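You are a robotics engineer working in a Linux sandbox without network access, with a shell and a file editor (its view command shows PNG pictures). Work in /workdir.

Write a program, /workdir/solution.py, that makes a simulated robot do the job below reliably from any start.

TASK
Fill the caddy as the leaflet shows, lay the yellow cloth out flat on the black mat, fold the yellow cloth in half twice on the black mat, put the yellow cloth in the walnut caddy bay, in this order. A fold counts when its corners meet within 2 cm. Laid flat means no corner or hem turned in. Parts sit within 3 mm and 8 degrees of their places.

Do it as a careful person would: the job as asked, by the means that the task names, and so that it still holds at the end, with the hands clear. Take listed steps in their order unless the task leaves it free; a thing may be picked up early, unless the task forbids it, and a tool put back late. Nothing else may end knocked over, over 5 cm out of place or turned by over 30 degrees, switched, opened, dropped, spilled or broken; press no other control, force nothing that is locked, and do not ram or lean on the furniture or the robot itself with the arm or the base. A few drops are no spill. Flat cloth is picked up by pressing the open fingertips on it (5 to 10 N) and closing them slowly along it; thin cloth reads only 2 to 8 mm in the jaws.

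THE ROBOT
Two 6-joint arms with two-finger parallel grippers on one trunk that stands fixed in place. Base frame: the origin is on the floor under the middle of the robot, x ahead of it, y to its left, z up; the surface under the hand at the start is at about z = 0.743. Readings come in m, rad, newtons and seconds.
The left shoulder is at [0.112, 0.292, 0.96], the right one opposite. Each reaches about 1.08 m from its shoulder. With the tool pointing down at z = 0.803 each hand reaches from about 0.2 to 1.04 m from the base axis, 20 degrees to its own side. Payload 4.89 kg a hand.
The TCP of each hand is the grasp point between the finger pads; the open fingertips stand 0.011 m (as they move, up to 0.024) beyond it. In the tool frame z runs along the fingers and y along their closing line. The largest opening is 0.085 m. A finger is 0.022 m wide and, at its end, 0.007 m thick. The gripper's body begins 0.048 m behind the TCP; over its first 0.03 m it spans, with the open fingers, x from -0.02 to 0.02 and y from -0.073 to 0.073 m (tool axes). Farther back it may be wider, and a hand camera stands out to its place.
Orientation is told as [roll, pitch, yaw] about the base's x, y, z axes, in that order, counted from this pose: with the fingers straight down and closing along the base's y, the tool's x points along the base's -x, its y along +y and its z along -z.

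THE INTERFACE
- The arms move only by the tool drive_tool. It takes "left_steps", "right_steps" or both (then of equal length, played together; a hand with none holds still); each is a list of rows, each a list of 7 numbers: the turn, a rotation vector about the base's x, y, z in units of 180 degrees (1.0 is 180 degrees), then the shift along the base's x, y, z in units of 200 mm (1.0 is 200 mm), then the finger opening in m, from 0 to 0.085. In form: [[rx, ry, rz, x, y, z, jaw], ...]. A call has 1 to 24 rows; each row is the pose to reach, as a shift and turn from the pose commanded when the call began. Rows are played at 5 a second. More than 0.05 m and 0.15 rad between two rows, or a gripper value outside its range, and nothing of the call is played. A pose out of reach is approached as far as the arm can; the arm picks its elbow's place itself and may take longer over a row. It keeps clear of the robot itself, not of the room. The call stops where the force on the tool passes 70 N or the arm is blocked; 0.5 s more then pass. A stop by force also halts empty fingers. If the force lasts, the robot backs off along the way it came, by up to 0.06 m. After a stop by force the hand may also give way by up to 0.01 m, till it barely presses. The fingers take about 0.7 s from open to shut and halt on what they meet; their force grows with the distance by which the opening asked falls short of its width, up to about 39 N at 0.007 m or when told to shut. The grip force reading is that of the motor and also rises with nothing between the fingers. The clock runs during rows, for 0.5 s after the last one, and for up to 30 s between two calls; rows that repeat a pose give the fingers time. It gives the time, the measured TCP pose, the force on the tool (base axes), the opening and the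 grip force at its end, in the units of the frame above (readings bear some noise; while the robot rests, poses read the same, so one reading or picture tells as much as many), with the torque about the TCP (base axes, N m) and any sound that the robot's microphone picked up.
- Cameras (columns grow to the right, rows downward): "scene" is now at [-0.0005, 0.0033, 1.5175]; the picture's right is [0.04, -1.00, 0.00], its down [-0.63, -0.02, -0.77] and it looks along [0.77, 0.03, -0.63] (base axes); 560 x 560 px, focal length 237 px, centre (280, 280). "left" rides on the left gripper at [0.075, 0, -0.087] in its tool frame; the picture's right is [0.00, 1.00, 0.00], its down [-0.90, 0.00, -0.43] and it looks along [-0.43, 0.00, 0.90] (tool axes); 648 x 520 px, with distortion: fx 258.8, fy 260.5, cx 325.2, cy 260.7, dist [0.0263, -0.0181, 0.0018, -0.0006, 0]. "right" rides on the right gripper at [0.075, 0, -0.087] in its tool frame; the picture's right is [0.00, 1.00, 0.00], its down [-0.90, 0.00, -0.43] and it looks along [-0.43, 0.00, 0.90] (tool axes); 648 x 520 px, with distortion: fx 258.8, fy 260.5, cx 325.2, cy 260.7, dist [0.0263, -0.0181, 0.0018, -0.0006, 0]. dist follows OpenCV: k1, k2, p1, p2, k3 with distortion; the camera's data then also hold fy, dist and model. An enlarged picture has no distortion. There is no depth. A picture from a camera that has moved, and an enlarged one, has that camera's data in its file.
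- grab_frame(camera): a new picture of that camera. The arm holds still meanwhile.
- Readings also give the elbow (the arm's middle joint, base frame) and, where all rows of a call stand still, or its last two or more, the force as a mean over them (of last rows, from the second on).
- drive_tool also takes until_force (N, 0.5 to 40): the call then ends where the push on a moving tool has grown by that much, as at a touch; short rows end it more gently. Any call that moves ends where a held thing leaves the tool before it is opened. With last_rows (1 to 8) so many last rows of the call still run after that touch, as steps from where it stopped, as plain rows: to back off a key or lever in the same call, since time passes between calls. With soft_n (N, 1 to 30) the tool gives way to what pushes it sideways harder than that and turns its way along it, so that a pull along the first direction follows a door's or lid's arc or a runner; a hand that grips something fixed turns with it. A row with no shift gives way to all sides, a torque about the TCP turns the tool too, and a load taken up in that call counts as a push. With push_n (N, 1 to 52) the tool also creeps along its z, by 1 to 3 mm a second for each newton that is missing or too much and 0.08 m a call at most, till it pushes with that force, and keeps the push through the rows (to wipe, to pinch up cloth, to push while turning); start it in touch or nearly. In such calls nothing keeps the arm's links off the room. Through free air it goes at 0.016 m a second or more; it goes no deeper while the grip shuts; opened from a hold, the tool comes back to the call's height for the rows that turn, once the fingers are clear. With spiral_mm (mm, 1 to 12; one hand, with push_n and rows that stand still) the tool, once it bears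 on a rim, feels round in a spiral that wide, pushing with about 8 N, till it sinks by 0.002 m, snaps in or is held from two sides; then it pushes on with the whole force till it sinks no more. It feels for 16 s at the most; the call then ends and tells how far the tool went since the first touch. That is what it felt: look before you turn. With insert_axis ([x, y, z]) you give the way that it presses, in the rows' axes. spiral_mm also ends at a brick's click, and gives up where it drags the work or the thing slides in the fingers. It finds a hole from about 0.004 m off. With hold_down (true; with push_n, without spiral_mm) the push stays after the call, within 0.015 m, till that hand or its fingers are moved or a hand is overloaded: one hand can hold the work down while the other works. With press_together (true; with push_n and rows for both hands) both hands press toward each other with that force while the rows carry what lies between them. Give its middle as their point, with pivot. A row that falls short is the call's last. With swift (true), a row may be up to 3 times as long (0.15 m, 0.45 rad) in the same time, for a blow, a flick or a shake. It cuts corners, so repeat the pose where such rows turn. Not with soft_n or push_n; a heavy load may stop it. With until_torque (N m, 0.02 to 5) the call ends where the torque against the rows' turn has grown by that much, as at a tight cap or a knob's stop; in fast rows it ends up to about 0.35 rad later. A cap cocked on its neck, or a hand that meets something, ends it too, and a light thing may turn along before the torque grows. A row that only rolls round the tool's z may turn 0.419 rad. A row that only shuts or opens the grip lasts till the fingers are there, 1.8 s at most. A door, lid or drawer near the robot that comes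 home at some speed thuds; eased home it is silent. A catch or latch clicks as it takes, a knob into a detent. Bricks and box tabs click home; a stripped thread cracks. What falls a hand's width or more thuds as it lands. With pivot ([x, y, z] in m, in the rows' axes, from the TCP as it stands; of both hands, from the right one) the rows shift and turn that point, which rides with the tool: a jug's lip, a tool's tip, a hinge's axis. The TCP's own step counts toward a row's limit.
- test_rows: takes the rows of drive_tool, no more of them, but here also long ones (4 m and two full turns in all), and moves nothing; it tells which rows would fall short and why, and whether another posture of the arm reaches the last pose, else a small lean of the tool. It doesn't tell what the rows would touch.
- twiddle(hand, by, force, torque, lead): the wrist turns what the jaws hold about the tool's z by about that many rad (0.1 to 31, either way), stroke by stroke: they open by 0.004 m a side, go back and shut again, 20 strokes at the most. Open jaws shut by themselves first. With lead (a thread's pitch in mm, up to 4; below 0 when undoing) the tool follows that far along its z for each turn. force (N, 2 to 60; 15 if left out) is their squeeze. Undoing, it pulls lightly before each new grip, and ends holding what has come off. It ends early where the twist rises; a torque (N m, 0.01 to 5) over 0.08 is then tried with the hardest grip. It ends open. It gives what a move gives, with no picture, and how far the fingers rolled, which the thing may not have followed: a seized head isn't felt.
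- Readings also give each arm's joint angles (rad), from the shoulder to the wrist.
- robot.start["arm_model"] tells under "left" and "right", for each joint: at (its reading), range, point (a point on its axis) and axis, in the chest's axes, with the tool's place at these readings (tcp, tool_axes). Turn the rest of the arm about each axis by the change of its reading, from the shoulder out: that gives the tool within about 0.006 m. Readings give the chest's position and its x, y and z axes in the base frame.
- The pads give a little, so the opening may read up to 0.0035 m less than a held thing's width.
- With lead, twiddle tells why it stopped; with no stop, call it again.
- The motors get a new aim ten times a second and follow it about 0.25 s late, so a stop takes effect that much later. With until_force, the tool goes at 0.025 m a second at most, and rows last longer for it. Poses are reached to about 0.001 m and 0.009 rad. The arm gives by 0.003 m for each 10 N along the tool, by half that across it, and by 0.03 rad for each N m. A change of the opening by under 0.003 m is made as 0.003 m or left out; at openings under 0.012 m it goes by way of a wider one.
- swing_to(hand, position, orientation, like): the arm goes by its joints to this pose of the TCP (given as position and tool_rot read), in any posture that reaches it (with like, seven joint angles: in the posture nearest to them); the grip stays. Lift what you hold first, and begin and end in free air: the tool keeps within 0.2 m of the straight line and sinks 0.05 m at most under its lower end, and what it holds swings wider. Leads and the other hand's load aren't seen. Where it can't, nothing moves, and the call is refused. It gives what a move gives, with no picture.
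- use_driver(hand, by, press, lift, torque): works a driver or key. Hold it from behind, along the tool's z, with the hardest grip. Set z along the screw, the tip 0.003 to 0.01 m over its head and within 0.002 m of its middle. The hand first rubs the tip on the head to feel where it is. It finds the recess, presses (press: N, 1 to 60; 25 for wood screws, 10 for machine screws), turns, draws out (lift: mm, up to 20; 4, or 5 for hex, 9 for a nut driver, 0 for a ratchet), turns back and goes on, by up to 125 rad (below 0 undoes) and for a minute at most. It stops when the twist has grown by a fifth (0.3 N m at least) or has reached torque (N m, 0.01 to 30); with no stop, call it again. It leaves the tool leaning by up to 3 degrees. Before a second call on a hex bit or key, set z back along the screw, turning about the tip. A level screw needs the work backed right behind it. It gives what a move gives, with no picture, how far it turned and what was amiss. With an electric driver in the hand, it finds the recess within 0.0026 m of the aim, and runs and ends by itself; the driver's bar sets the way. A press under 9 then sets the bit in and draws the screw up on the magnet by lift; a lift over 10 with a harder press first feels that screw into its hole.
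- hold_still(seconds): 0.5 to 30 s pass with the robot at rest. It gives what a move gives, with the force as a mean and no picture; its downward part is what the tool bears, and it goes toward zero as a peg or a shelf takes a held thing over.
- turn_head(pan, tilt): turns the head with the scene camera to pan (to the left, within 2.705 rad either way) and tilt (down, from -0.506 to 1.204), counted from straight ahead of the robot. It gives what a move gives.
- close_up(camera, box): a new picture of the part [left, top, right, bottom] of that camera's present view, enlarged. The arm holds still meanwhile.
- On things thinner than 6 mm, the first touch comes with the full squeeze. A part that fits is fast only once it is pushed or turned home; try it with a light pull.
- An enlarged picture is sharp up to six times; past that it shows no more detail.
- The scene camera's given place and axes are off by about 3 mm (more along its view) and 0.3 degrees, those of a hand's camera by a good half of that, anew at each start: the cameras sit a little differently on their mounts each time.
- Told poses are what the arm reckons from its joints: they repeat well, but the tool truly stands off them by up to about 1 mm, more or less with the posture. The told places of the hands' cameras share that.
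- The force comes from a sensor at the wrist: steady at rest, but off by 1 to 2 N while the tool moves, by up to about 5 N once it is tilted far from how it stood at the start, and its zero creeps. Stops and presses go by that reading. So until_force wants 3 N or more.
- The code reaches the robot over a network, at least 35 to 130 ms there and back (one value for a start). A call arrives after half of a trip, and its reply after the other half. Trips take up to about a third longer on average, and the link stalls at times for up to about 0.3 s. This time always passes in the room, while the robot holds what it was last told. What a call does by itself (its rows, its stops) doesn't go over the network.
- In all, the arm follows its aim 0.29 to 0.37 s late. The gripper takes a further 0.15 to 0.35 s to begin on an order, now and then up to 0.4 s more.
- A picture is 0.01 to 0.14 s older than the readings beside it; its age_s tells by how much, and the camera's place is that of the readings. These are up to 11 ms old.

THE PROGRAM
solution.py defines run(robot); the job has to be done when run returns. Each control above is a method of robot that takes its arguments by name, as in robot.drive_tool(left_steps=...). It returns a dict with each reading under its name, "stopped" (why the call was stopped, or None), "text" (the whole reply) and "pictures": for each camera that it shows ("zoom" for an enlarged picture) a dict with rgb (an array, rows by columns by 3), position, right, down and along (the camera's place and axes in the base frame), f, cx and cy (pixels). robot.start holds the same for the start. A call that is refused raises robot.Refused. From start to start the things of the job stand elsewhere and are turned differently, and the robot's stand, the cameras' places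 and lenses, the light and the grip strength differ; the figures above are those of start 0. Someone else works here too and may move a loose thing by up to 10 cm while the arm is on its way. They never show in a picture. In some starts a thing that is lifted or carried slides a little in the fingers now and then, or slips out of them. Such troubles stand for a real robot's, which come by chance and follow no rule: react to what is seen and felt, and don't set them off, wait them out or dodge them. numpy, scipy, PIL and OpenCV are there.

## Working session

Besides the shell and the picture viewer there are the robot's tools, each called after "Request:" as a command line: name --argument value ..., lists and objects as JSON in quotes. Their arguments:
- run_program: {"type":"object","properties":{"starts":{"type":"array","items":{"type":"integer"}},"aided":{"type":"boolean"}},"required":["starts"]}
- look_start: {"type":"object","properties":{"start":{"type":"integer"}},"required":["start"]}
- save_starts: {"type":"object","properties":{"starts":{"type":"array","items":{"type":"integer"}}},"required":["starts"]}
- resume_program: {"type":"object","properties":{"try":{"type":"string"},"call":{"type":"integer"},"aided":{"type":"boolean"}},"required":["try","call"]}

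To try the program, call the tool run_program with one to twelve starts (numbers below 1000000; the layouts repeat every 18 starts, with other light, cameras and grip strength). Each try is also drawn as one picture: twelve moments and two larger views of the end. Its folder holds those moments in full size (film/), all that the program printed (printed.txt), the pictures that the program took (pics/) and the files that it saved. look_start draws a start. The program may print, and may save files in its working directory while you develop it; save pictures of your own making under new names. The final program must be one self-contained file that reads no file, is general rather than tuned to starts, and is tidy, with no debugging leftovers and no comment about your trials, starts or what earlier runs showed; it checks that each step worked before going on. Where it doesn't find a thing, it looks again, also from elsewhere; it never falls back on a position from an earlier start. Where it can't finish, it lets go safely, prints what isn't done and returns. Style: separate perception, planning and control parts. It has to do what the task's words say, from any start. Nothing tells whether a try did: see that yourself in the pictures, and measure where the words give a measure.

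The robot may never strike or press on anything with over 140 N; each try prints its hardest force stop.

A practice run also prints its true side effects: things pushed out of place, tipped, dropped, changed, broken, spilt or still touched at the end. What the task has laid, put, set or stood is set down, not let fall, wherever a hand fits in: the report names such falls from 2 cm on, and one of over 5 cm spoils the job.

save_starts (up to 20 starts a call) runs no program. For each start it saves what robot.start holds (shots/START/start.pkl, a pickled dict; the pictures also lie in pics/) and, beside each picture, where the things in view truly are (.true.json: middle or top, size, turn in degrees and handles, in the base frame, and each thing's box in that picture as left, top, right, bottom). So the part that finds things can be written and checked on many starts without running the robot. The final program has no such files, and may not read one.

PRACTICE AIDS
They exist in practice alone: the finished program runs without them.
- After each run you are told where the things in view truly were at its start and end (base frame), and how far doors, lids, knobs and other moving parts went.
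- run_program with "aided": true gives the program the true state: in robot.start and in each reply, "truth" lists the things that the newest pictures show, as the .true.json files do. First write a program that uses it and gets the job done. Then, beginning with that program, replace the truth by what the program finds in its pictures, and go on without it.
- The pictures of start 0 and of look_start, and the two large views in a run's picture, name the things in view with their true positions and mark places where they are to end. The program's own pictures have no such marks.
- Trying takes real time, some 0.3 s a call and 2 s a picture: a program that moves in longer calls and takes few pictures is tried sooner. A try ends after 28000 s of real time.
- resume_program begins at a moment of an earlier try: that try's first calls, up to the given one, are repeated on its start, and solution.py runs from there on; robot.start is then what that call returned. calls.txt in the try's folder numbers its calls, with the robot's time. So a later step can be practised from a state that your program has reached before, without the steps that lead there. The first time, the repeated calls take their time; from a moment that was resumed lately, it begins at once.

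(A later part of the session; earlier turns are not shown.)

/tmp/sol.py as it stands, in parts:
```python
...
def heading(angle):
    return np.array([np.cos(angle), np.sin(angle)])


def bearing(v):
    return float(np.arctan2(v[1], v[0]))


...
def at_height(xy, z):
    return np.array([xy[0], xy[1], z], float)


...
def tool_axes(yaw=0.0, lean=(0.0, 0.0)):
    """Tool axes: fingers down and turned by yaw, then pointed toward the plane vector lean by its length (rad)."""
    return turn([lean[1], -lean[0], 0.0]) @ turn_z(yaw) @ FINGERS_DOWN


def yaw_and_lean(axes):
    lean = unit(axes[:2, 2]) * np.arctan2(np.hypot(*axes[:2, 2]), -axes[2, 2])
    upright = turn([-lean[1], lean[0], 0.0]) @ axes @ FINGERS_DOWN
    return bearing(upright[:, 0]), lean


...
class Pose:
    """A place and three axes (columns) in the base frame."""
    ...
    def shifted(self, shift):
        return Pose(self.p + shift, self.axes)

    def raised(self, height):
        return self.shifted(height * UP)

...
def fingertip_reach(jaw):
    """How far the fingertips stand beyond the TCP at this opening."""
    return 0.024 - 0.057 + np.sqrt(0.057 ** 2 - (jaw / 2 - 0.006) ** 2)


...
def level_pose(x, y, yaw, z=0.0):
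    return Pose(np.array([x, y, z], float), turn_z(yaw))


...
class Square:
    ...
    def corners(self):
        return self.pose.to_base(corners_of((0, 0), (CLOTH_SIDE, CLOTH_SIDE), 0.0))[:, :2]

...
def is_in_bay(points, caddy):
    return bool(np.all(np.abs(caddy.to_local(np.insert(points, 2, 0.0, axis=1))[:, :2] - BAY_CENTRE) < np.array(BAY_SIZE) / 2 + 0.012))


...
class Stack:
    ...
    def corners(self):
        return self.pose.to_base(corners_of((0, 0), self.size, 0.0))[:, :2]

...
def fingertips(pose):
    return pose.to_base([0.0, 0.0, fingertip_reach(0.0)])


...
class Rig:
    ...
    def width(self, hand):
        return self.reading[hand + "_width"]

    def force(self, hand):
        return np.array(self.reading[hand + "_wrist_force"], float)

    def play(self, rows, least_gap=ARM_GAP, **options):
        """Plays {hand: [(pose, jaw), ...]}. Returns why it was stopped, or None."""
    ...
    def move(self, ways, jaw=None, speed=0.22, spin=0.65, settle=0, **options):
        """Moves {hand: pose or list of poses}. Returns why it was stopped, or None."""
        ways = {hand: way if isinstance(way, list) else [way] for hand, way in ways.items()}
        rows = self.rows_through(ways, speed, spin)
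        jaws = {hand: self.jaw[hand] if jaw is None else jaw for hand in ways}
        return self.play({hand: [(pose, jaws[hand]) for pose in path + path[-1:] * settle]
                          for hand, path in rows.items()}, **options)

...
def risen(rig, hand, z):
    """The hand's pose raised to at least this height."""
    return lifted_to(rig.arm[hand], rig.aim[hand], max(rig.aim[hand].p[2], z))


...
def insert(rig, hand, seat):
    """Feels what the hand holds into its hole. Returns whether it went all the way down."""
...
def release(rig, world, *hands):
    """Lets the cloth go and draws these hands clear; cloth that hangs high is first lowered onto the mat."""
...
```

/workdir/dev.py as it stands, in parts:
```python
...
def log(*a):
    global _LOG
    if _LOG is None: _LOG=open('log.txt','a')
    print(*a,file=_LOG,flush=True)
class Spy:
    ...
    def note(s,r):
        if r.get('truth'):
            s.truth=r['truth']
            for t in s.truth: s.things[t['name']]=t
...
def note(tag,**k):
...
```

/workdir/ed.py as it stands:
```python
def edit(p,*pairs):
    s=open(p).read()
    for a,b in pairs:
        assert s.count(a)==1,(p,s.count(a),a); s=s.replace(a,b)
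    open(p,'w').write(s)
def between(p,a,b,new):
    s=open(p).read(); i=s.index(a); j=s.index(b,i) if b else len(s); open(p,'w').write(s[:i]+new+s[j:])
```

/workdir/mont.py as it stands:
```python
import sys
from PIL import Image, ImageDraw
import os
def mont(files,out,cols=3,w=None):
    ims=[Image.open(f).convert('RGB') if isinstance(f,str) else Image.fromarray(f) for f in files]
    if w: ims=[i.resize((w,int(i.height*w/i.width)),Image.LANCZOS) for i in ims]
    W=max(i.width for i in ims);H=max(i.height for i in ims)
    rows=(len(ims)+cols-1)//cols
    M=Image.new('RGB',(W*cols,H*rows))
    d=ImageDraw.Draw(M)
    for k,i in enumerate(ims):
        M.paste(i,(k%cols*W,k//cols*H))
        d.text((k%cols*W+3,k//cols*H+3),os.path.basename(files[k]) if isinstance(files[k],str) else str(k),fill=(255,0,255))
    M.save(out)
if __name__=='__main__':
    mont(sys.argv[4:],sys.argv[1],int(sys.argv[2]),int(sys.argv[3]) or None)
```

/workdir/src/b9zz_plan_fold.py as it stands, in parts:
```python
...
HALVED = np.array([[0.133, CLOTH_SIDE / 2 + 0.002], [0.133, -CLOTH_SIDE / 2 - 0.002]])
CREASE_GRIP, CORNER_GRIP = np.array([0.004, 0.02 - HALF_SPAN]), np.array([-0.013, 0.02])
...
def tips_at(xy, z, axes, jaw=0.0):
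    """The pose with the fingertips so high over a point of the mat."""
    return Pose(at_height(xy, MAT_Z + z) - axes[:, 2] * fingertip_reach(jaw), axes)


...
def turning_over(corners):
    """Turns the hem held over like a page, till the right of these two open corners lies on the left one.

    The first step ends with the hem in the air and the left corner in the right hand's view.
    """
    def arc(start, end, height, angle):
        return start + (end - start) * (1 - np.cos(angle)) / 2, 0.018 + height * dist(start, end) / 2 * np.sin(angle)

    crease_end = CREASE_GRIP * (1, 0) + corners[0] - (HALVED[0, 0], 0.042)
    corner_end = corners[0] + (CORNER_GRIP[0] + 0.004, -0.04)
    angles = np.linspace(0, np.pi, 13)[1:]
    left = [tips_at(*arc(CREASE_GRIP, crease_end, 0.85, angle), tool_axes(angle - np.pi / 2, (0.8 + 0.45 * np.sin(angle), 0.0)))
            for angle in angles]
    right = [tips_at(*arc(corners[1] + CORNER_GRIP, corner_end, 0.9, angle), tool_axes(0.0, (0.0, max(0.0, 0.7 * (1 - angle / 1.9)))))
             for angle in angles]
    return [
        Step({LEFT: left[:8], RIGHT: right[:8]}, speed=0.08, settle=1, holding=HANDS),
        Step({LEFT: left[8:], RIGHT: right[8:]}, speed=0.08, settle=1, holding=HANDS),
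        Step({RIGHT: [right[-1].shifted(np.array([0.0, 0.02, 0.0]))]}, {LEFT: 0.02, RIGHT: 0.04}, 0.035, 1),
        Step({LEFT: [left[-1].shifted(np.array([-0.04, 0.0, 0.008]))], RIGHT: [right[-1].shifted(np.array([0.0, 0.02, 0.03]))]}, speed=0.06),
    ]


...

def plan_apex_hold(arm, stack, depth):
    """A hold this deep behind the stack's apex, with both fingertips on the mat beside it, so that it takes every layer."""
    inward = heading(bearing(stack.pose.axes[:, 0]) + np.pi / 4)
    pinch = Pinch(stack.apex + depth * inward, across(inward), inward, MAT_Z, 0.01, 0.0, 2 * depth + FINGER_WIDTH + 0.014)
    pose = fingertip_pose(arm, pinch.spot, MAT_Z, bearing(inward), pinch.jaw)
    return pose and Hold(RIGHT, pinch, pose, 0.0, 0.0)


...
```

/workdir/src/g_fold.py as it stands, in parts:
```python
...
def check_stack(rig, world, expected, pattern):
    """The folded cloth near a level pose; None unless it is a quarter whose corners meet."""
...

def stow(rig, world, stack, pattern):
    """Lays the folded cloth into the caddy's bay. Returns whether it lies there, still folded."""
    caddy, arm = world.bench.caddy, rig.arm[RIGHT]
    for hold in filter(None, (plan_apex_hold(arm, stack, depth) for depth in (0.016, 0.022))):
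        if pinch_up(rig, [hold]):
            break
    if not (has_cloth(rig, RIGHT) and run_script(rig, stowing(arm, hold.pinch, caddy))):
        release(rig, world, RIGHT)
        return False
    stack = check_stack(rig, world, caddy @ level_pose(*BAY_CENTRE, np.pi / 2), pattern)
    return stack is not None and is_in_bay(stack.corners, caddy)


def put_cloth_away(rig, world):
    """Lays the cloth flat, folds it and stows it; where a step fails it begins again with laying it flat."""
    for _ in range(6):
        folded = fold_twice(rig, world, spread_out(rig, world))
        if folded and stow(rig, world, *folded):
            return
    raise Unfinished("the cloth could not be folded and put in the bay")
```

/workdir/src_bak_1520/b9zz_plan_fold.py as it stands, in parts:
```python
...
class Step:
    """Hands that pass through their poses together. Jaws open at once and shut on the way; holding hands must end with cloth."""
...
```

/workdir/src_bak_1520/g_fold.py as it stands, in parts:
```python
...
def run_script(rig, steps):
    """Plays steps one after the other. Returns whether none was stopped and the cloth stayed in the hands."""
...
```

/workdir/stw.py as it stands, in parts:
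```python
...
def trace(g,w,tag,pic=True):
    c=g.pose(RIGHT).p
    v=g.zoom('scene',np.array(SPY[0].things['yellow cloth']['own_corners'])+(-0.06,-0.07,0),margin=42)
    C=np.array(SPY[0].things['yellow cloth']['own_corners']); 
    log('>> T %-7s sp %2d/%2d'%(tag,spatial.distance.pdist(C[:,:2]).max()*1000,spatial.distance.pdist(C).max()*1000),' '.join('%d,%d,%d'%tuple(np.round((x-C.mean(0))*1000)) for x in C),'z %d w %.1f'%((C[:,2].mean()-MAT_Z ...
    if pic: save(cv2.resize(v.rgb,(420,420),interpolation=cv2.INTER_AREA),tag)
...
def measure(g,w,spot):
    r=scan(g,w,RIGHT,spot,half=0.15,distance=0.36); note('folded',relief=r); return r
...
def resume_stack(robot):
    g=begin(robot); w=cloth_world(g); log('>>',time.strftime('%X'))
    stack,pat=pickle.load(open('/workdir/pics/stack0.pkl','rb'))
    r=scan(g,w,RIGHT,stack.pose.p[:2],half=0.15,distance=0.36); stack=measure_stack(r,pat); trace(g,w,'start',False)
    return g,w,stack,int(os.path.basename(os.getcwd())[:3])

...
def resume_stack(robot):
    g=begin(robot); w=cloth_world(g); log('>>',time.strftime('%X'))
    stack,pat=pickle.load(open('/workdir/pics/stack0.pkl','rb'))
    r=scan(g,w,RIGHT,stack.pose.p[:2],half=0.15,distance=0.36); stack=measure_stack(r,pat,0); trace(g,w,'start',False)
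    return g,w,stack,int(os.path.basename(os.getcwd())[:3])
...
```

```bash
cd /workdir; r=$(ls -v runs | tail -1); grep ">>" runs/$r/log.txt | grep -v match | cut -c1-200; python3 mont.py /tmp/m.png 5 280 runs/$r/v0*.png
```

```text
>> 00:24:39
>> stack {'top': [78.0, 69.0], 'tips': [[75.0, 68.0], [69.0, 75.0]], 'apex': [1.0, 3.0], 'true': [[74.0, 69.0], [70.0, 74.0], [68.0, 72.0], [72.0, 74.0]]}
>> T start   sp  7/ 9 3,-4,2 -1,2,3 -3,0,1 1,2,-5 z 6 w 85.1
>> pinch {'w': [('left', 0.0023, np.float64(7.3), 0.0)]}
>> T pinch 2.3 sp  8/10 2,-6,2 -1,2,2 -3,1,0 1,2,-4 z 5 w 85.1
>> T c2      sp 15/16 0,-9,1 -1,1,2 -2,2,0 4,6,-3 z 3 w 39.9
>> T c4      sp 10/11 1,-6,2 -1,2,2 -2,1,0 3,4,-3 z 4 w 1.1
>> T c6      sp 10/11 0,-6,2 -2,2,2 -2,1,0 3,4,-3 z 4 w 1.1
>> T s0      sp 28/28 0,-17,0 -1,0,3 -1,5,2 4,11,-4 z 5 w 1.1
>> T s1      sp 16/28 7,-7,-18 -7,1,6 -2,0,5 2,6,6 z 25 w 1.1
>> T s2      sp 15/28 7,-6,-18 -7,1,6 -2,0,5 2,6,6 z 25 w 25.1
>> T s3      sp 15/28 7,-6,-18 -7,1,6 -2,0,5 2,6,6 z 25 w 25.1
>> 0 folded 0.25 [] {} spread 16: -6,-230,8 -20,-223,32 -15,-224,31 -11,-218,32 @ 34
>> 00:28:51
```

View /tmp/m.png

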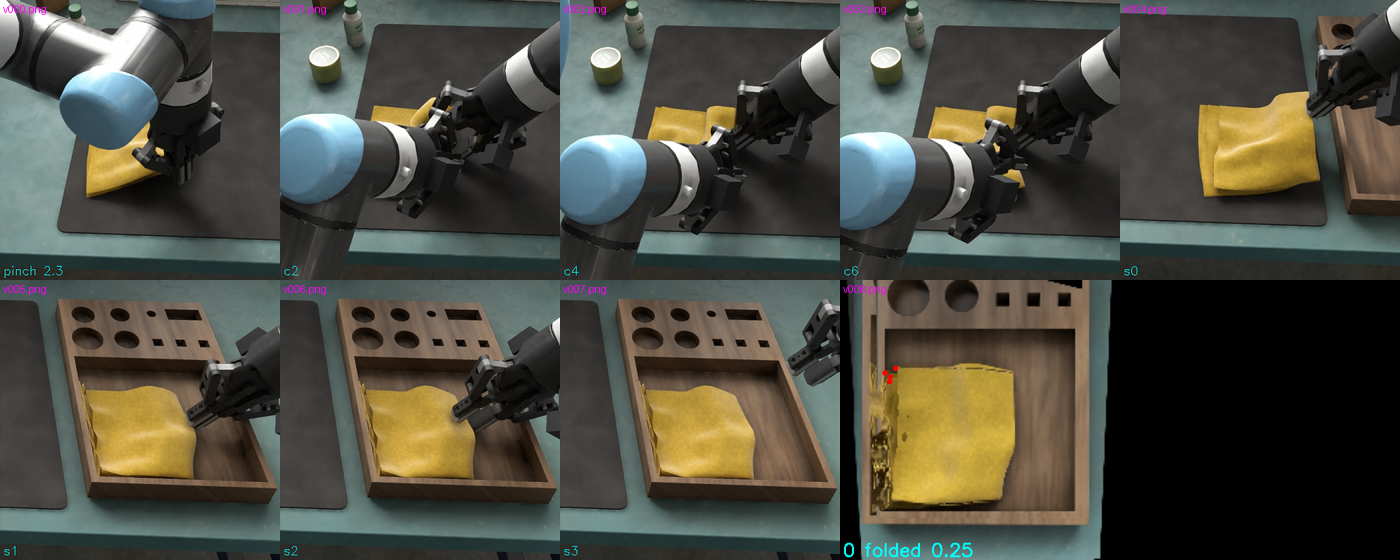

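```bash
cd /workdir; python3 mont.py /tmp/m.png 6 230 runs/076_start0/v0*.png; grep -v ">>" runs/076_start0/log.txt | cut -c1-170 | sed -n 6,16p
```

```text
#6 drive_tool real 5.6 t=448.3 {} | right n=17 [0.6042, 0.0456, 0.7718] [0.112, 0.0, -0.026] w=0.0426 g=0.1 F=[0.6, -0.6, 0.4]
#7 drive_tool real 28.6 t=453.1 {'push_n': 8} | right n=20 [0.6043, 0.0596, 0.7695] [0.4, -0.002, -0.028] w=0.0068 g=24.6 F=[-1.4, -4.5, 5.9]
#8 close_up real 2.1 t=None {'camera': 'scene', 'box': [198, 266, 314, 382]}
#9 drive_tool real 35.8 t=458.9 {} | right n=24 [0.6018, -0.1545, 0.828] [-0.005, 0.0, 0.0] w=0.0065 g=22.3 F=[0.5, 0.2, -0.8]
#10 close_up real 1.4 t=None {'camera': 'scene', 'box': [256, 264, 371, 379]}
#11 drive_tool real 27.3 t=463.5 {} | right n=18 [0.6009, -0.3573, 0.7847] [-0.005, 0.0, 0.0] w=0.0065 g=22.5 F=[-0.1, 0.5, 0.6]
#12 close_up real 2.2 t=None {'camera': 'scene', 'box': [300, 265, 422, 386]}
#13 drive_tool real 8.1 t=465.4 {} | right n=4 [0.6014, -0.3729, 0.7838] [-0.005, 0.0, 0.0] w=0.0323 g=0.1 F=[0.7, 0.3, -0.2]
#14 close_up real 1.3 t=None {'camera': 'scene', 'box': [300, 263, 426, 388]}
#15 drive_tool real 3.3 t=467.6 {} | right n=6 [0.6006, -0.3729, 0.8862] [-0.005, 0.0, 0.0] w=0.0323 g=0.0 F=[0.2, 0.4, -0.7]
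#16 close_up real 0.9 t=None {'camera': 'scene', 'box': [300, 251, 433, 384]}
```

View /tmp/m.png

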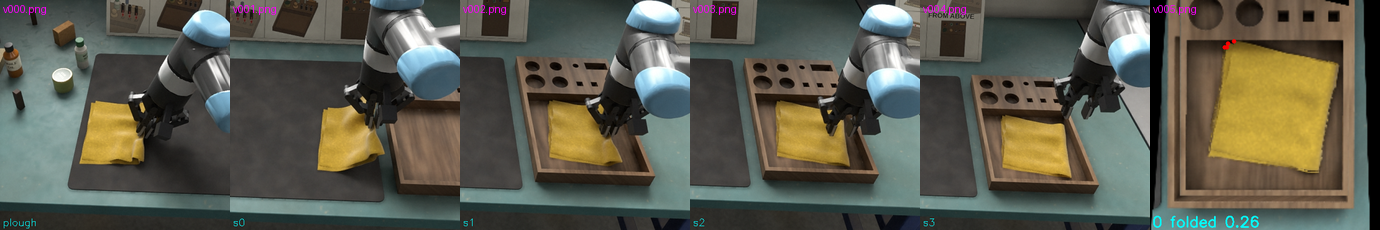

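```bash
cd /workdir; cat >> stw.py <<'E'
def plough2(g,stack,dx,rise,maxtilt,jaw,gap,force=8,n=13):
    inward,yaw=stack.pose.axes[:2,1],bearing(stack.pose.axes[:,0])
    pin=stack.pose.p[:2]+inward*(jaw-gap-stack.size[1]/2)+dx*heading(yaw)
    def at(j):
        th=min(maxtilt,np.arcsin(min(1,rise/(j+0.007)))); ax=tool_axes(yaw,inward*th)
        return Pose(at_height(pin-inward*j/2*np.cos(th),MAT_Z+(j/2+0.007)*np.sin(th))-ax[:,2]*fingertip_reach(jaw),ax)
    pose=at(jaw)
    g.move({RIGHT:[pose.raised(0.03),pose.raised(0.004)]},jaw=jaw)
    shares=(0,0,0,0,0,*np.linspace(0,1,n),1,1)
    g.play({RIGHT:[(at(jaw*(1-s)).raised(0.004),jaw*(1-s)) for s in shares]},push_n=force)
    log('>> plough',dx,rise,maxtilt,jaw,gap,'w',g.width(RIGHT),g.force(RIGHT),g.reading['right_moment'])
def undo(g,w,jaw):
    g.move({RIGHT:g.aim[RIGHT].raised(0.004)}); trace(g,w,'held')
    g.move({RIGHT:g.aim[RIGHT].shifted(np.array([0,-0.016,0.004]))},jaw=0.03,speed=0.03,settle=1); g.move({RIGHT:g.aim[RIGHT].raised(0.04)}); trace(g,w,'free',False)
E
cat > solution.py <<'E'
import sys; sys.path.insert(0,'/workdir')
from stw import *
def run(robot):
    g,w,stack,n=resume_stack(robot)
    for dx,rise,mt,jaw,gap in ((0.0,0.0055,0.4,0.042,0.004),(0.04,0.0075,0.55,0.042,0.008),(-0.04,0.004,0.4,0.042,0.008),(0,0.0055,0.4,0.042,0.013)):
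        plough2(g,stack,dx,rise,mt,jaw,gap); undo(g,w,jaw)
    measure(g,w,stack.pose.p[:2]); log('>>',time.strftime('%X'))
E
```

```text
(no output)
```

Request:
resume_program --try "074_start0" --call 195 --aided true

```text
start 0: the program ran to its end; ended at 492 s after 41 calls; force stops 0; side effects: none; picture: runs/083_start0/film.png
truly, at the start (base frame, m): table oil bottle middle [0.774, 0.377, 0.784], turned -178.0 degrees; wood soap bottle middle [0.806, 0.225, 0.78], turned -103.0 degrees; touch up pen middle [0.813, 0.435, 0.792], turned -90.0 degrees; cork block middle [0.894, 0.285, 0.763], turned 140.0 degrees; wax tin middle [0.736, 0.256, 0.758], turned 47.0 degrees; wax applicator middle [0.879, 0.463, 0.765], turned 92.0 degrees; filler stick middle [0.839, 0.501, 0.766], turned -176.0 degrees; filler stick middle [0.669, 0.337, 0.766], turned -126.0 degrees; filler stick middle [0.958, 0.379, 0.766], turned -73.0 degrees; yellow cloth middle [0.576, 0.372, 0.762], its own corners [[0.529, 0.411, 0.741], [0.563, 0.317, 0.741], [0.535, 0.358, 0.789], [0.609, 0.491, 0.741]], 20% lying open; black mat top [0.662, 0.015, 0.743], turned -90.0 degrees; walnut caddy bay top [0.601, -0.305, 0.746], turned -90.0 degrees; pen holder middle [0.747, 0.435, 0.752], turned -90.0 degrees; walnut caddy middle [0.657, -0.305, 0.757], turned -90.0 degrees
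truly, at the end (base frame, m): table oil bottle middle [0.774, 0.377, 0.784], turned -178.0 degrees; wood soap bottle middle [0.806, 0.225, 0.78], turned -103.0 degrees; touch up pen middle [0.813, 0.435, 0.792], turned -90.0 degrees; cork block middle [0.894, 0.285, 0.763], turned 140.0 degrees; wax tin middle [0.736, 0.256, 0.758], turned 47.0 degrees; wax applicator middle [0.879, 0.463, 0.765], turned 92.0 degrees; filler stick middle [0.839, 0.501, 0.766], turned -176.0 degrees; filler stick middle [0.669, 0.337, 0.766], turned -126.0 degrees; filler stick middle [0.958, 0.379, 0.766], turned -73.0 degrees; yellow cloth middle [0.602, 0.115, 0.748], its own corners [[0.673, 0.167, 0.75], [0.669, 0.173, 0.749], [0.673, 0.18, 0.751], [0.679, 0.183, 0.744]], 24% lying open; black mat top [0.662, 0.015, 0.743], turned -90.0 degrees; pen holder middle [0.747, 0.435, 0.752], turned -90.0 degrees; leaflet middle [1.008, -0.028, 0.873], turned -91.0 degrees
```

```bash
cd /workdir; r=$(ls -v runs | tail -1); grep ">>" runs/$r/log.txt | grep -v match | cut -c1-200; python3 mont.py /tmp/m.png 5 280 runs/$r/v0*.png
```

```text
>> 00:30:59
>> stack {'top': [78.0, 69.0], 'tips': [[75.0, 68.0], [69.0, 75.0]], 'apex': [1.0, 3.0], 'true': [[74.0, 69.0], [70.0, 74.0], [68.0, 72.0], [72.0, 74.0]]}
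>> T start   sp  7/ 9 3,-4,2 -1,2,3 -3,0,1 1,2,-5 z 6 w 85.1
>> plough 0.0 0.0055 0.4 0.042 0.004 w 0.0072 [-0.5 -5.4  6.3] [0.15, 0.1, 0.05]
>> T held    sp 11/12 4,-7,2 -2,3,3 -4,2,1 0,3,-5 z 6 w 6.8
>> T free    sp 12/12 4,-7,2 -2,3,3 -4,2,1 0,3,-5 z 6 w 30.0
>> plough 0.04 0.0075 0.55 0.042 0.008 w 0.0095 [ 0.7 -5.8  5.9] [0.09, 0.16, 0.11]
>> T held    sp 13/13 4,-9,1 -2,3,3 -4,2,1 0,3,-5 z 5 w 9.5
>> T free    sp 13/13 4,-9,1 -2,3,3 -4,2,1 0,3,-5 z 5 w 29.6
>> plough -0.04 0.004 0.4 0.042 0.008 w 0.0027 [-0.3 -4.8  6.1] [0.05, 0.18, 0.1]
>> T held    sp 13/13 4,-9,1 -1,3,3 -4,2,0 0,3,-5 z 5 w 2.7
>> T free    sp 13/13 4,-8,1 -1,3,3 -4,3,1 0,4,-4 z 5 w 30.0
>> plough 0 0.0055 0.4 0.042 0.013 w 0.0023 [-1.1 -5.8  7.2] [0.08, 0.19, 0.12]
>> T held    sp 19/20 0,-11,1 -5,-2,1 -1,6,3 4,8,-4 z 5 w 1.9
>> T free    sp 17/18 0,-9,2 -4,-3,1 0,4,3 6,7,-4 z 5 w 30.0
>> 0 folded 0.24 [] {} spread 17: 10,153,7 6,159,6 10,166,8 16,169,1 @ 37
>> 00:34:16
```

View /tmp/m.png

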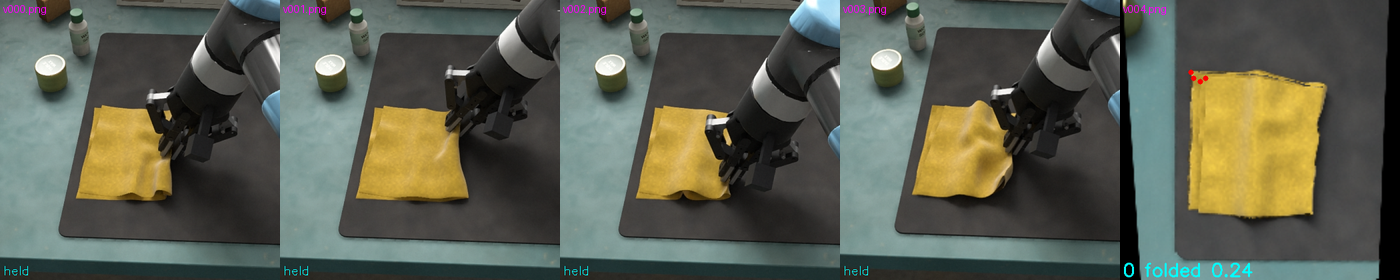

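```bash
cd /workdir; python3 - <<'E'
from ed import *
s=open('src/b9zz_plan_fold.py').read()
s=s[:s.index('def plan_apex_hold')]+'''def ploughing(stack, rise):
    """The poses and openings that plough the stack's crease, with all its layers, into the jaws.

    The inner fingertip stays on the stack, so much higher than the outer one, which slides toward it on the mat.
    """
    inward, yaw = stack.pose.axes[:2, 1], bearing(stack.pose.axes[:, 0])
    pinned = stack.pose.p[:2] + inward * (PINCH_JAW - 0.006 - stack.size[1] / 2)
    rows = []
    for jaw in PINCH_JAW * np.array([1, 1, 1, 1, 1, *np.linspace(1, 0, 13), 0, 0]):
        tilt = min(0.55, np.arcsin(min(1.0, rise / (jaw + FINGER_THICKNESS))))
        height = 0.004 + (jaw / 2 + FINGER_THICKNESS) * np.sin(tilt)
        rows.append((tips_at(pinned - inward * jaw / 2 * np.cos(tilt), height, tool_axes(yaw, inward * tilt), PINCH_JAW), jaw))
    return rows


def drawing_in(hold, caddy):
    """Draws the stack by its crease, held with this pose, low over the rim and down into the bay."""
    def over_bay(*stages):
        return [caddy @ tips_at((BAY_CENTRE[0] - 0.004, y), z, tool_axes(0.0)) for y, z in stages]

    yaw = yaw_and_lean(hold.axes)[0]
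    start = [tips_at(fingertips(hold)[:2] + shift * heading(yaw - np.pi / 2), z, tool_axes(yaw, heading(yaw + np.pi / 2) * tilt))
             for shift, z, tilt in ((0.002, 0.014, 0.25), (0.03, 0.02, 0.0))]
    return [Step({RIGHT: start + over_bay((0.21, 0.02), (0.15, 0.062))}, speed=0.07, settle=1, holding=(RIGHT,)),
            Step({RIGHT: over_bay((0.08, 0.062), (0.04, 0.04), (0.0, 0.025), (-0.046, 0.018))}, speed=0.07, settle=1, holding=(RIGHT,)),
            Step({RIGHT: over_bay((-0.062, 0.018))}, {RIGHT: 0.032}, 0.03, 1),
            Step({RIGHT: over_bay((-0.062, 0.12))})]
'''
s=s.replace("corner_end = corners[0] + (CORNER_GRIP[0] + 0.004, -0.04)","corner_end = corners[0] + (CORNER_GRIP[0], -0.034)").replace("(HALVED[0, 0], 0.042)","(HALVED[0, 0], 0.04)")
open('src/b9zz_plan_fold.py','w').write(s)
between('src/g_fold.py','def stow(','def put_cloth_away','''def take_crease(rig, stack):
    """Takes the stack by the middle of its last crease. Returns whether every layer is in the jaws."""
    for rise in (0.0075, 0.009, 0.0065):
        rows = ploughing(stack, rise)
        first = rows[0][0]
        if rig.move({RIGHT: [risen(rig, RIGHT, MAT_Z + 0.06), first.raised(0.03), first]}, jaw=PINCH_JAW):
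            return False
        rig.play({RIGHT: rows}, push_n=8)
        note('plough', w=rig.width(RIGHT), rise=rise)
        if rig.jaw[RIGHT] == 0 and rig.width(RIGHT) > 0.005:
            return True
        rig.move({RIGHT: rig.aim[RIGHT].raised(0.004)})
        rig.move({RIGHT: rig.aim[RIGHT].shifted(0.004 * UP - 0.016 * stack.pose.axes[:, 1])}, jaw=0.03, speed=0.03, settle=1)
    return False


def stow(rig, world, stack, pattern):
    """Lays the folded cloth into the caddy's bay. Returns whether it lies there, still folded."""
    caddy = world.bench.caddy
    if not (take_crease(rig, stack) and run_script(rig, drawing_in(rig.aim[RIGHT], caddy))):
        release(rig, world, RIGHT)
        return False
    stack = check_stack(rig, world, caddy @ level_pose(*BAY_CENTRE, 0.0), pattern)
    return stack is not None and is_in_bay(stack.corners, caddy)


''')
E
grep -n "^def stow" -B3 -A3 src/g_fold.py | head -20; grep -n "def put_cloth_away" src/g_fold.py; grep -n "def risen" -A6 src/*.py | cut -d- -f3-; grep -n "def lifted_to" -A6 src/*.py | cut -d- -f3-; python3 pl.py 080_start185 | cut -c1-400; grep ">>" runs/080_start185/log.txt | grep -v "survey\|close" | cut -c1-220 | head -40
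```

```text
98-    return False
99-
100-
101:def stow(rig, world, stack, pattern):
102-    """Lays the folded cloth into the caddy's bay. Returns whether it lies there, still folded."""
103-    caddy = world.bench.caddy
104-    if not (take_crease(rig, stack) and run_script(rig, drawing_in(rig.aim[RIGHT], caddy))):
111:def put_cloth_away(rig, world):
src/d_survey.py:32:def risen(rig, hand, z):
    """The hand's pose raised to at least this height."""
    return lifted_to(rig.arm[hand], rig.aim[hand], max(rig.aim[hand].p[2], z))


def step_aside(rig, *hands):
    hands = [hand for hand in hands if dist(rig.aim[hand].p, rest_pose(hand).p) > 0.01]
src/d_survey.py:27:def lifted_to(arm, pose, z):
    """The pose at this height, leaning as the reach asks."""
    return arm.leaning(at_height(pose.p, z), *yaw_and_lean(pose.axes), spare=0.003)


def risen(rig, hand, z):
    """The hand's pose raised to at least this height."""
080_start185 [S0@35:10] oil:l oil:rh soap:NONE[S7@100:9] soap:NONE[S8@126:9] soap:NONE[S9@152:9] soap:NONE[S10@178:9] soap:NONE[S11@221:8][S12@247:9] soap:NONE[S13@290:9] soap:NONE[S14@316:9] soap:NONE[S15@342:8][S16@368:9] soap:NONE[S17@394:9] soap:NONE[S18@420:8][S19@446:9] soap:NONE[S20@485:8][S21@511:9] soap:NONE[S22@537:9] soap:NONE[S23@563:9] soap:NONE[S24@589:9]
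>> calibrated {'shares': array([1.  , 1.  , 1.  , 1.  , 1.  , 1.  , 1.  , 0.99, 1.  , 1.  , 1.  , 1.  , 1.  , 1.  ])}
>> bench {'mat': array([ 0.6621, -0.0347,  0.    ]), 'caddy': array([ 0.6569, -0.3549,  0.    ]), 'leaflet': array([ 1.0181, -0.0487,  0.    ]), 'yaw': np.float64(2.0)}
>> plan {'name': 'oil bottle', 'plan': ('left', False, np.float64(0.17), 0.05)}
>> 2 carried oil bottle {'hand': 'left', 'stopped': None} w 0.0335 true-est [-0.2 -0.6 -0.1] tilt 0 yaw 103.0 (est -0) 
>> inhand {'share': 0.7091938257217407, 'd': array([ 0.2331,  0.1057, -0.5151]), 'tilt': np.float64(0.07834738571364498), 'slid': False}
>> 3 put oil bottle {'hand': 'left'} w 0.0423 true-est [-0.  -0.5  0. ] tilt 0 yaw 103.0 (est 0) goal true-est [-0.  -1.3  0. ] tilt 0 yaw 103.0 (est 0)
>> plan {'name': 'oil bottle', 'plan': ('right', True, np.float64(0.15), 0.05)}
>> 5 carried oil bottle {'hand': 'right', 'stopped': None} w 0.0335 true-est [0.5 0.  0.7] tilt 0 yaw 103.0 (est -0) 
>> inhand {'share': 0.7492018938064575, 'd': array([-0.4008,  0.0528, -0.2983]), 'tilt': np.float64(0.3167170952973607), 'slid': False}
>> caddy {'shift': array([-0.2618, -0.349 ,  0.    ]), 'share': np.float64(1.0)}
>> touch {'rest': array([-0.0042, -0.0287, -0.0016])}
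>> 6 put oil bottle {'hand': 'right'} w 0.0423 true-est [ 0.5 -0.1  0. ] tilt 0 yaw 103.0 (est 0) goal true-est [ 0.2 -0.1  0. ] tilt 0 yaw 103.0 (est 0)
>> plan {'name': 'soap bottle', 'plan': None}
>> plan {'name': 'soap bottle', 'plan': None}
>> plan {'name': 'soap bottle', 'plan': None}
>> plan {'name': 'soap bottle', 'plan': None}
>> nudge {'hand': 'right', 'at': array([0.7023, 0.3702, 0.7741]), 'shift': array([-0.  , -0.08,  0.  ])}
>> leg {'F': '0,0'}
>> leg {'F': '0,0'}
>> leg {'F': '0,0'}
>> leg {'F': '1,0'}
>> leg {'F': '1,0'}
>> leg {'F': '2,3'}
>> plan {'name': 'soap bottle', 'plan': None}
>> nudge {'hand': 'left', 'at': array([0.7094, 0.3786, 0.7871]), 'shift': array([-0.04  , -0.0693,  0.    ])}
>> leg {'F': '0,0'}
>> leg {'F': '0,0'}
>> leg {'F': '0,0'}
>> leg {'F': '0,0'}
>> leg {'F': '0,0'}
>> leg {'F': '0,0'}
>> plan {'name': 'soap bottle', 'plan': None}
>> plan {'name': 'soap bottle', 'plan': None}
>> plan {'name': 'soap bottle', 'plan': None}
>> plan {'name': 'soap bottle', 'plan': None}
>> plan {'name': 'soap bottle', 'plan': None}
>> nudge {'hand': 'left', 'at': array([0.7252, 0.3796, 0.7867]), 'shift': array([-0.   , -0.045,  0.   ])}
>> leg {'F': '0,0'}
>> leg {'F': '0,0'}
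>> leg {'F': '0,0'}
```

```bash
cd /workdir; cat src/e_parts.py
```

```text
# =============================================================================
# The job, second stage: filling the caddy
# =============================================================================

OVERLOOK_Z = 1.07
HOVER = 0.022


def overlook(rig, hand, spot, yaw):
    """Brings a hand up and over, till its camera looks down on this spot."""
    pose = rig.arm[hand].leaning(at_height(np.asarray(spot[:2]) + 0.04 * heading(yaw), OVERLOOK_Z), yaw)
    rig.move({hand: [risen(rig, hand, OVERLOOK_Z - 0.02), pose]}, jaw=MAX_JAW, speed=0.24, spin=0.72, settle=2)


def survey(rig, world, wanted, fallen, hands, offset):
    """Finds these kinds of parts, the pen holder and whatever else stands on these hands' sides of the table."""
    mat = world.bench.mat
    areas = {hand: mat.to_base(corners_of((0.125, 0.27 * OUTWARD[hand]), (0.65, 0.7), TABLE_Z)) for hand in hands}
    step_aside(rig, *HANDS)
    views = [rig.zoom("scene", area) for area in areas.values()]
    for hand, area in areas.items():
        for x, y, yaw in ((-0.08, 0.44, -1.57), (0.2, 0.44, -1.57), (0.2, 0.28, 1.57), (-0.08, 0.28, 1.57), (0.0, 0.05, 1.57)):
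            overlook(rig, hand, mat.to_base([x + offset, (y - offset) * OUTWARD[hand], 0.0]), yaw * OUTWARD[hand])
            views.append(rig.zoom(hand, area))
        step_aside(rig, hand)
    evidences = [Evidence(view, world.bench) for view in views]
    for thing, evidence in itertools.product(world.seated, evidences):
        evidence.explain(thing)
    corners = np.vstack(list(areas.values()))
    grid = Grid(corners.min(0), corners.max(0), 0.004)
    world.loose = find_things(evidences, world.bench, grid, wanted + [HOLDER], fallen)
    world.leftover = leftover_points(evidences, world.bench, grid)
    note('survey', views=views, found=world.loose, bench=world.bench, leftover=world.leftover, seated=world.seated, wanted=wanted, fallen=fallen)


def find_parts(rig, world, first_hands, fallen=(), shift=0.0):
    """Surveys the table till the parts for all empty holes are found, from other places each time."""
    wanted = [hole.kind for hole in world.empty_holes]
    for hands, offset in ((first_hands, 0.0), (HANDS, 0.05), (HANDS, -0.05)):
        survey(rig, world, wanted, fallen, hands, offset + shift)
        found = [thing.kind for thing in world.loose]
        fallen = [*fallen, *(kind for kind in wanted if found.count(kind) < wanted.count(kind))]
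        if all(found.count(kind) == wanted.count(kind) for kind in wanted):
            return


def find_moved_caddy(rig, world):
    """Looks with the scene camera whether the caddy still stands where it stood."""
    step_aside(rig, *HANDS)
    known = world.bench.caddy
    seen = track_caddy(rig.zoom("scene", corners_of(known.p[:2], (0.52, 0.42), TABLE_Z)), known, world.empty_holes)
    note('tracked', shift=seen and (seen.p - known.p) * 1000)
    if seen and dist(seen.p, known.p) > 0.003:
        world.move_caddy(seen)


def travel(rig, world, hand, body, goal, but=None, **options):
    """Goes clear of everything to above a pose. Returns why it was stopped, or None."""
    way = route(rig.arm[hand], body, rig.aim[hand], goal, world.obstacles(but), world.bench)
    return rig.move({hand: way}, settle=1, **options) if way else "no clear way"


def look_closely(rig, world, hand, part):
    """The part as the hand's camera sees it now; None where it isn't near its place."""
    view = rig.zoom(hand, part.points(), margin=30)
    for other in world.loose + world.seated:
        if other is not part and other.kind is not HOLDER and dist(other.middle, view.pose.p) < dist(part.middle, view.pose.p):
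            view = view.hiding(silhouette(view, other.pose, pieces_of(other.kind), grow=3))
    evidence = Evidence(view, world.bench)
    seen = max((snap(guess, [evidence.view], level_moves(part), reaches=(0.004, 0.002, 0.001, 0.001))
                for guess in (part, refine(part, [evidence], level_moves(part), first=0.003, last=0.001))), key=lambda t: t.share)
    note('close', views=[view], found=[seen], bench=world.bench)
    return seen if seen.share > 0.33 and dist(seen.middle, part.middle) < 0.007 else None


def has_part(rig, hand):
    return rig.width(hand) > 0.004 and rig.reading[hand + "_grasp_force"] > 8


def pick_up(rig, world, plan):
    """Grips the part of a plan. Returns its pose in the tool frame, or None where it isn't held."""
    hand, part, body = plan.hand, plan.part, hand_body(plan.jaw)
    hover = plan.grasp.on(part.pose)
    hover = hover.raised(part.points()[:, 2].max() + 0.025 - body.lowest(hover))
    if travel(rig, world, hand, body, hover, jaw=plan.jaw) or rig.move({hand: hover}, speed=0.12, settle=2):
        return None
    seen = look_closely(rig, world, hand, part)
    if seen is None:
        return None
    part.pose = seen.pose
    pick = plan.grasp.on(part.pose)
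    rig.move({hand: pick.at_z(hover.p[2] - 0.015)}, settle=1)
    if not rig.move({hand: pick}, until_force=5, settle=1):
        rig.trim(hand, pick)
        rig.play({hand: [(pick, jaw) for jaw in (plan.grasp.width + 0.002, plan.grasp.width - 0.004, 0.0, 0.0)]})
        if -0.005 < rig.width(hand) - plan.grasp.width < 0.003:
            held = rig.pose(hand).inverse() @ part.pose @ level_pose(0, 0, plan.grasp.skew)
            return held.shifted(np.array([0.0, -held.to_base(plan.grasp.hold * UP)[1], 0.0]))
    let_go(rig, plan, plan.jaw)
    return None


def let_go(rig, plan, jaw):
    """Opens the hand and lifts it clear of the part."""
    hand = plan.hand
    rig.set_jaws([hand], jaw, rows=3)
    rise = plan.part.points()[:, 2].max() + 0.02 - hand_body(jaw).lowest(rig.aim[hand])
    rig.move({hand: rig.aim[hand].raised(max(rise, 0.02))}, speed=0.12)


def set_down(rig, hand, place):
    """Lowers what the hand holds till it rests."""
    if not rig.move({hand: place.raised(0.005)}, until_force=4):
        rig.move({hand: place.raised(-0.015)}, speed=0.007, until_force=3.5)


def insert(rig, hand, seat):
    """Feels what the hand holds into its hole. Returns whether it went all the way down."""
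    def left():
        return rig.pose(hand).p[2] - seat.p[2]

    above = seat.raised(HOLE_DEPTH + 0.004)
    if not rig.move({hand: above}, until_force=4, settle=1):
        rig.trim(hand, above)
        rig.move({hand: seat.raised(-0.005)}, speed=0.008, until_force=4)
    note('touch', rest=(rig.pose(hand).p - seat.p) * 1000)
    if has_part(rig, hand) and left() > 0.0015:
        rig.play({hand: [(rig.aim[hand], 0.0)] * 10}, push_n=9)
        note('push', rest=(rig.pose(hand).p - seat.p) * 1000)
    if has_part(rig, hand) and left() > HOLE_DEPTH - 0.004:
        rig.play({hand: [(rig.aim[hand], 0.0)] * 8}, push_n=9, spiral_mm=4, insert_axis=[0, 0, -1])
        note('spiral', rest=(rig.pose(hand).p - seat.p) * 1000, stopped=rig.reading['stopped'])
    return has_part(rig, hand) and abs(left()) < 0.002


def aim_at_hole(world, plan, view, seen):
    """Finds the caddy afresh in a picture taken over the hole, and moves the plan's goal with it."""
    for thing in world.seated + [seen]:
        view = view.hiding(silhouette(view, thing.pose, pieces_of(thing.kind), grow=8))
    caddy, share = fit_caddy(view, world.bench.caddy, [plan.hole] * 2 + world.empty_holes)
    note('caddy', shift=(caddy.p - world.bench.caddy.p) * 1000, share=round(share, 2))
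    if share > 0.5:
        plan.goal = caddy @ world.bench.caddy.inverse() @ plan.goal
        world.move_caddy(caddy)
    return share > 0.5


def bring(rig, world, plan, held):
    """Carries the part to over its goal and checks how it sits in the hand; one that has slid goes onto the mat.

    Returns its pose in the tool frame, or None where it was lost on the way.
    """
    hand, part = plan.hand, plan.part
    for _ in range(4):
        hover = (plan.goal @ held.inverse()).raised(HOVER + (HOLE_DEPTH if plan.hole else 0.0))
        stopped = travel(rig, world, hand, loaded_hand_body(plan.grasp.width, part.kind, held), hover, but=part, speed=0.18)
        if not stopped and rig.aim[hand].p[2] > hover.p[2] + 0.004:
            stopped = rig.move({hand: hover}, until_force=5, settle=1)
        note('carried', rig=rig, hand=hand, held=held, part=part, stopped=stopped)
        if not has_part(rig, hand):
            return None
        tool = rig.pose(hand)
        gripped = Thing(part.kind, tool @ held)
        view = rig.zoom(hand, np.vstack([gripped.points(), gripped.pose.p - 0.03 * UP]), margin=45)
        seen = find_in_hand(part.kind, view, tool, held)
        note('inhand', share=seen.share, d=(seen.middle - gripped.middle) @ tool.axes * 1000, tilt=np.degrees(dist(seen.pose.axes[:, 2], gripped.pose.axes[:, 2])), slid=has_slid(gripped.pose, seen, view.pose.p))
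        if has_slid(gripped.pose, seen, view.pose.p):
            held = tool.inverse() @ seen.pose
        elif not stopped and (plan.hole is None or aim_at_hole(world, plan, view, seen)):
            return held.shifted(np.array([0.0, tool.to_local(seen.pose.p)[1] - held.p[1], 0.0]) * (plan.hole is not None))
        restage(world, plan, tool @ held, upright=not stopped and plan.goal.axes[2, 2] > 0.95)
    return held


def restage(world, plan, pose, upright):
    """Makes a free place on the mat the goal of a part that is now at this pose."""
    axes = turn_between(pose.axes[:, 2], UP) @ pose.axes if upright else pose.axes
    plan.goal, plan.hole = resting_at(plan.part.kind, staging_spot(world, plan.part), axes), None


def carry_out(rig, world, plan):
    """Takes a part and sets it down. Returns whether it is known where all the parts now are."""
    hand, part = plan.hand, plan.part
    step_aside(rig, *(other for other in HANDS if other != hand))
    held = pick_up(rig, world, plan)
    if held is None:
        return False
    rig.move({hand: rig.aim[hand].raised(0.024)}, speed=0.04 if part.pose.p[2] > MAT_Z + 0.002 else 0.1)
    held = bring(rig, world, plan, held)
    if held is not None and plan.hole and not insert(rig, hand, plan.goal @ held.inverse()):
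        rig.move({hand: rig.aim[hand].raised(HOVER)}, speed=0.05)
        restage(world, plan, rig.pose(hand) @ held, upright=True)
        held = bring(rig, world, plan, held) if has_part(rig, hand) else None
    if held is not None and plan.hole is None:
        set_down(rig, hand, plan.goal @ held.inverse())
    if held is None or not has_part(rig, hand):
        rig.move({hand: risen(rig, hand, TRAVEL_Z)})
        return False
    part.pose, part.tumbled = Pose(at_height((rig.pose(hand) @ held).p, plan.goal.p[2]), plan.goal.axes), False
    let_go(rig, plan, plan.release_jaw)
    note('put', rig=rig, hand=hand, part=part, goal=plan.goal)
    if plan.hole:
        world.seat(part, plan.hole)
    return True


def make_room(rig, world, part, attempt):
    """Draws a part that can't be gripped away from what is in the way. Returns whether there was a way to do that."""
    options = list(itertools.islice(plan_nudges(rig.arm, part, world), 1 + attempt // 3))
    if not options:
        return False
    hand, press = options[-1]
    note('nudge', hand=hand, at=fingertips(press.pose), shift=press.shift)
    step_aside(rig, *(other for other in HANDS if other != hand))
    if not travel(rig, world, hand, hand_body(0.0), press.pose.raised(0.04), jaw=0.0):
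        stroke(rig, {hand: press})
    return True


def choose_move(arms, parts, hole, world):
    plans = filter(None, (plan_next_move(arms, part, hole, world) for part in parts))
    return min(plans, key=lambda plan: (plan.hole is None, plan.cost), default=None)


def fill_hole(rig, world, hole):
    """Sets a part into this hole, looking for the parts afresh whenever one is not where it was expected."""
    for attempt in range(14):
        parts = [part for part in world.loose if part.kind is hole.kind]
        plan = choose_move(rig.arm, parts, hole, world)
        if parts and plan is None and not any(make_room(rig, world, part, attempt) for part in parts):
            world.leftover = world.leftover[:0]
            plan = choose_move(rig.arm, parts, hole, world)
        note('plan', name=hole.kind.name, plan=plan and (plan.hand, plan.hole is not None, round(plan.cost, 2), plan.jaw))
        meant_for_hole = plan is not None and plan.hole is not None
        if plan is None or not carry_out(rig, world, plan):
            find_parts(rig, world, HANDS, [hole.kind], 0.02 * (attempt % 3 - 1))
            if not parts and not any(part.kind is hole.kind for part in world.loose):
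                raise Unfinished(f"the {hole.kind.name} was not found")
        elif hole not in world.empty_holes:
            return
        elif meant_for_hole:
            find_moved_caddy(rig, world)
    raise Unfinished(f"the {hole.kind.name} could not be set into its hole")


def fill_caddy(rig, world):
    find_parts(rig, world, [LEFT])
    for hole in HOLES:
        fill_hole(rig, world, hole)
    world.leftover = world.leftover[:0]
    note('filled')
```

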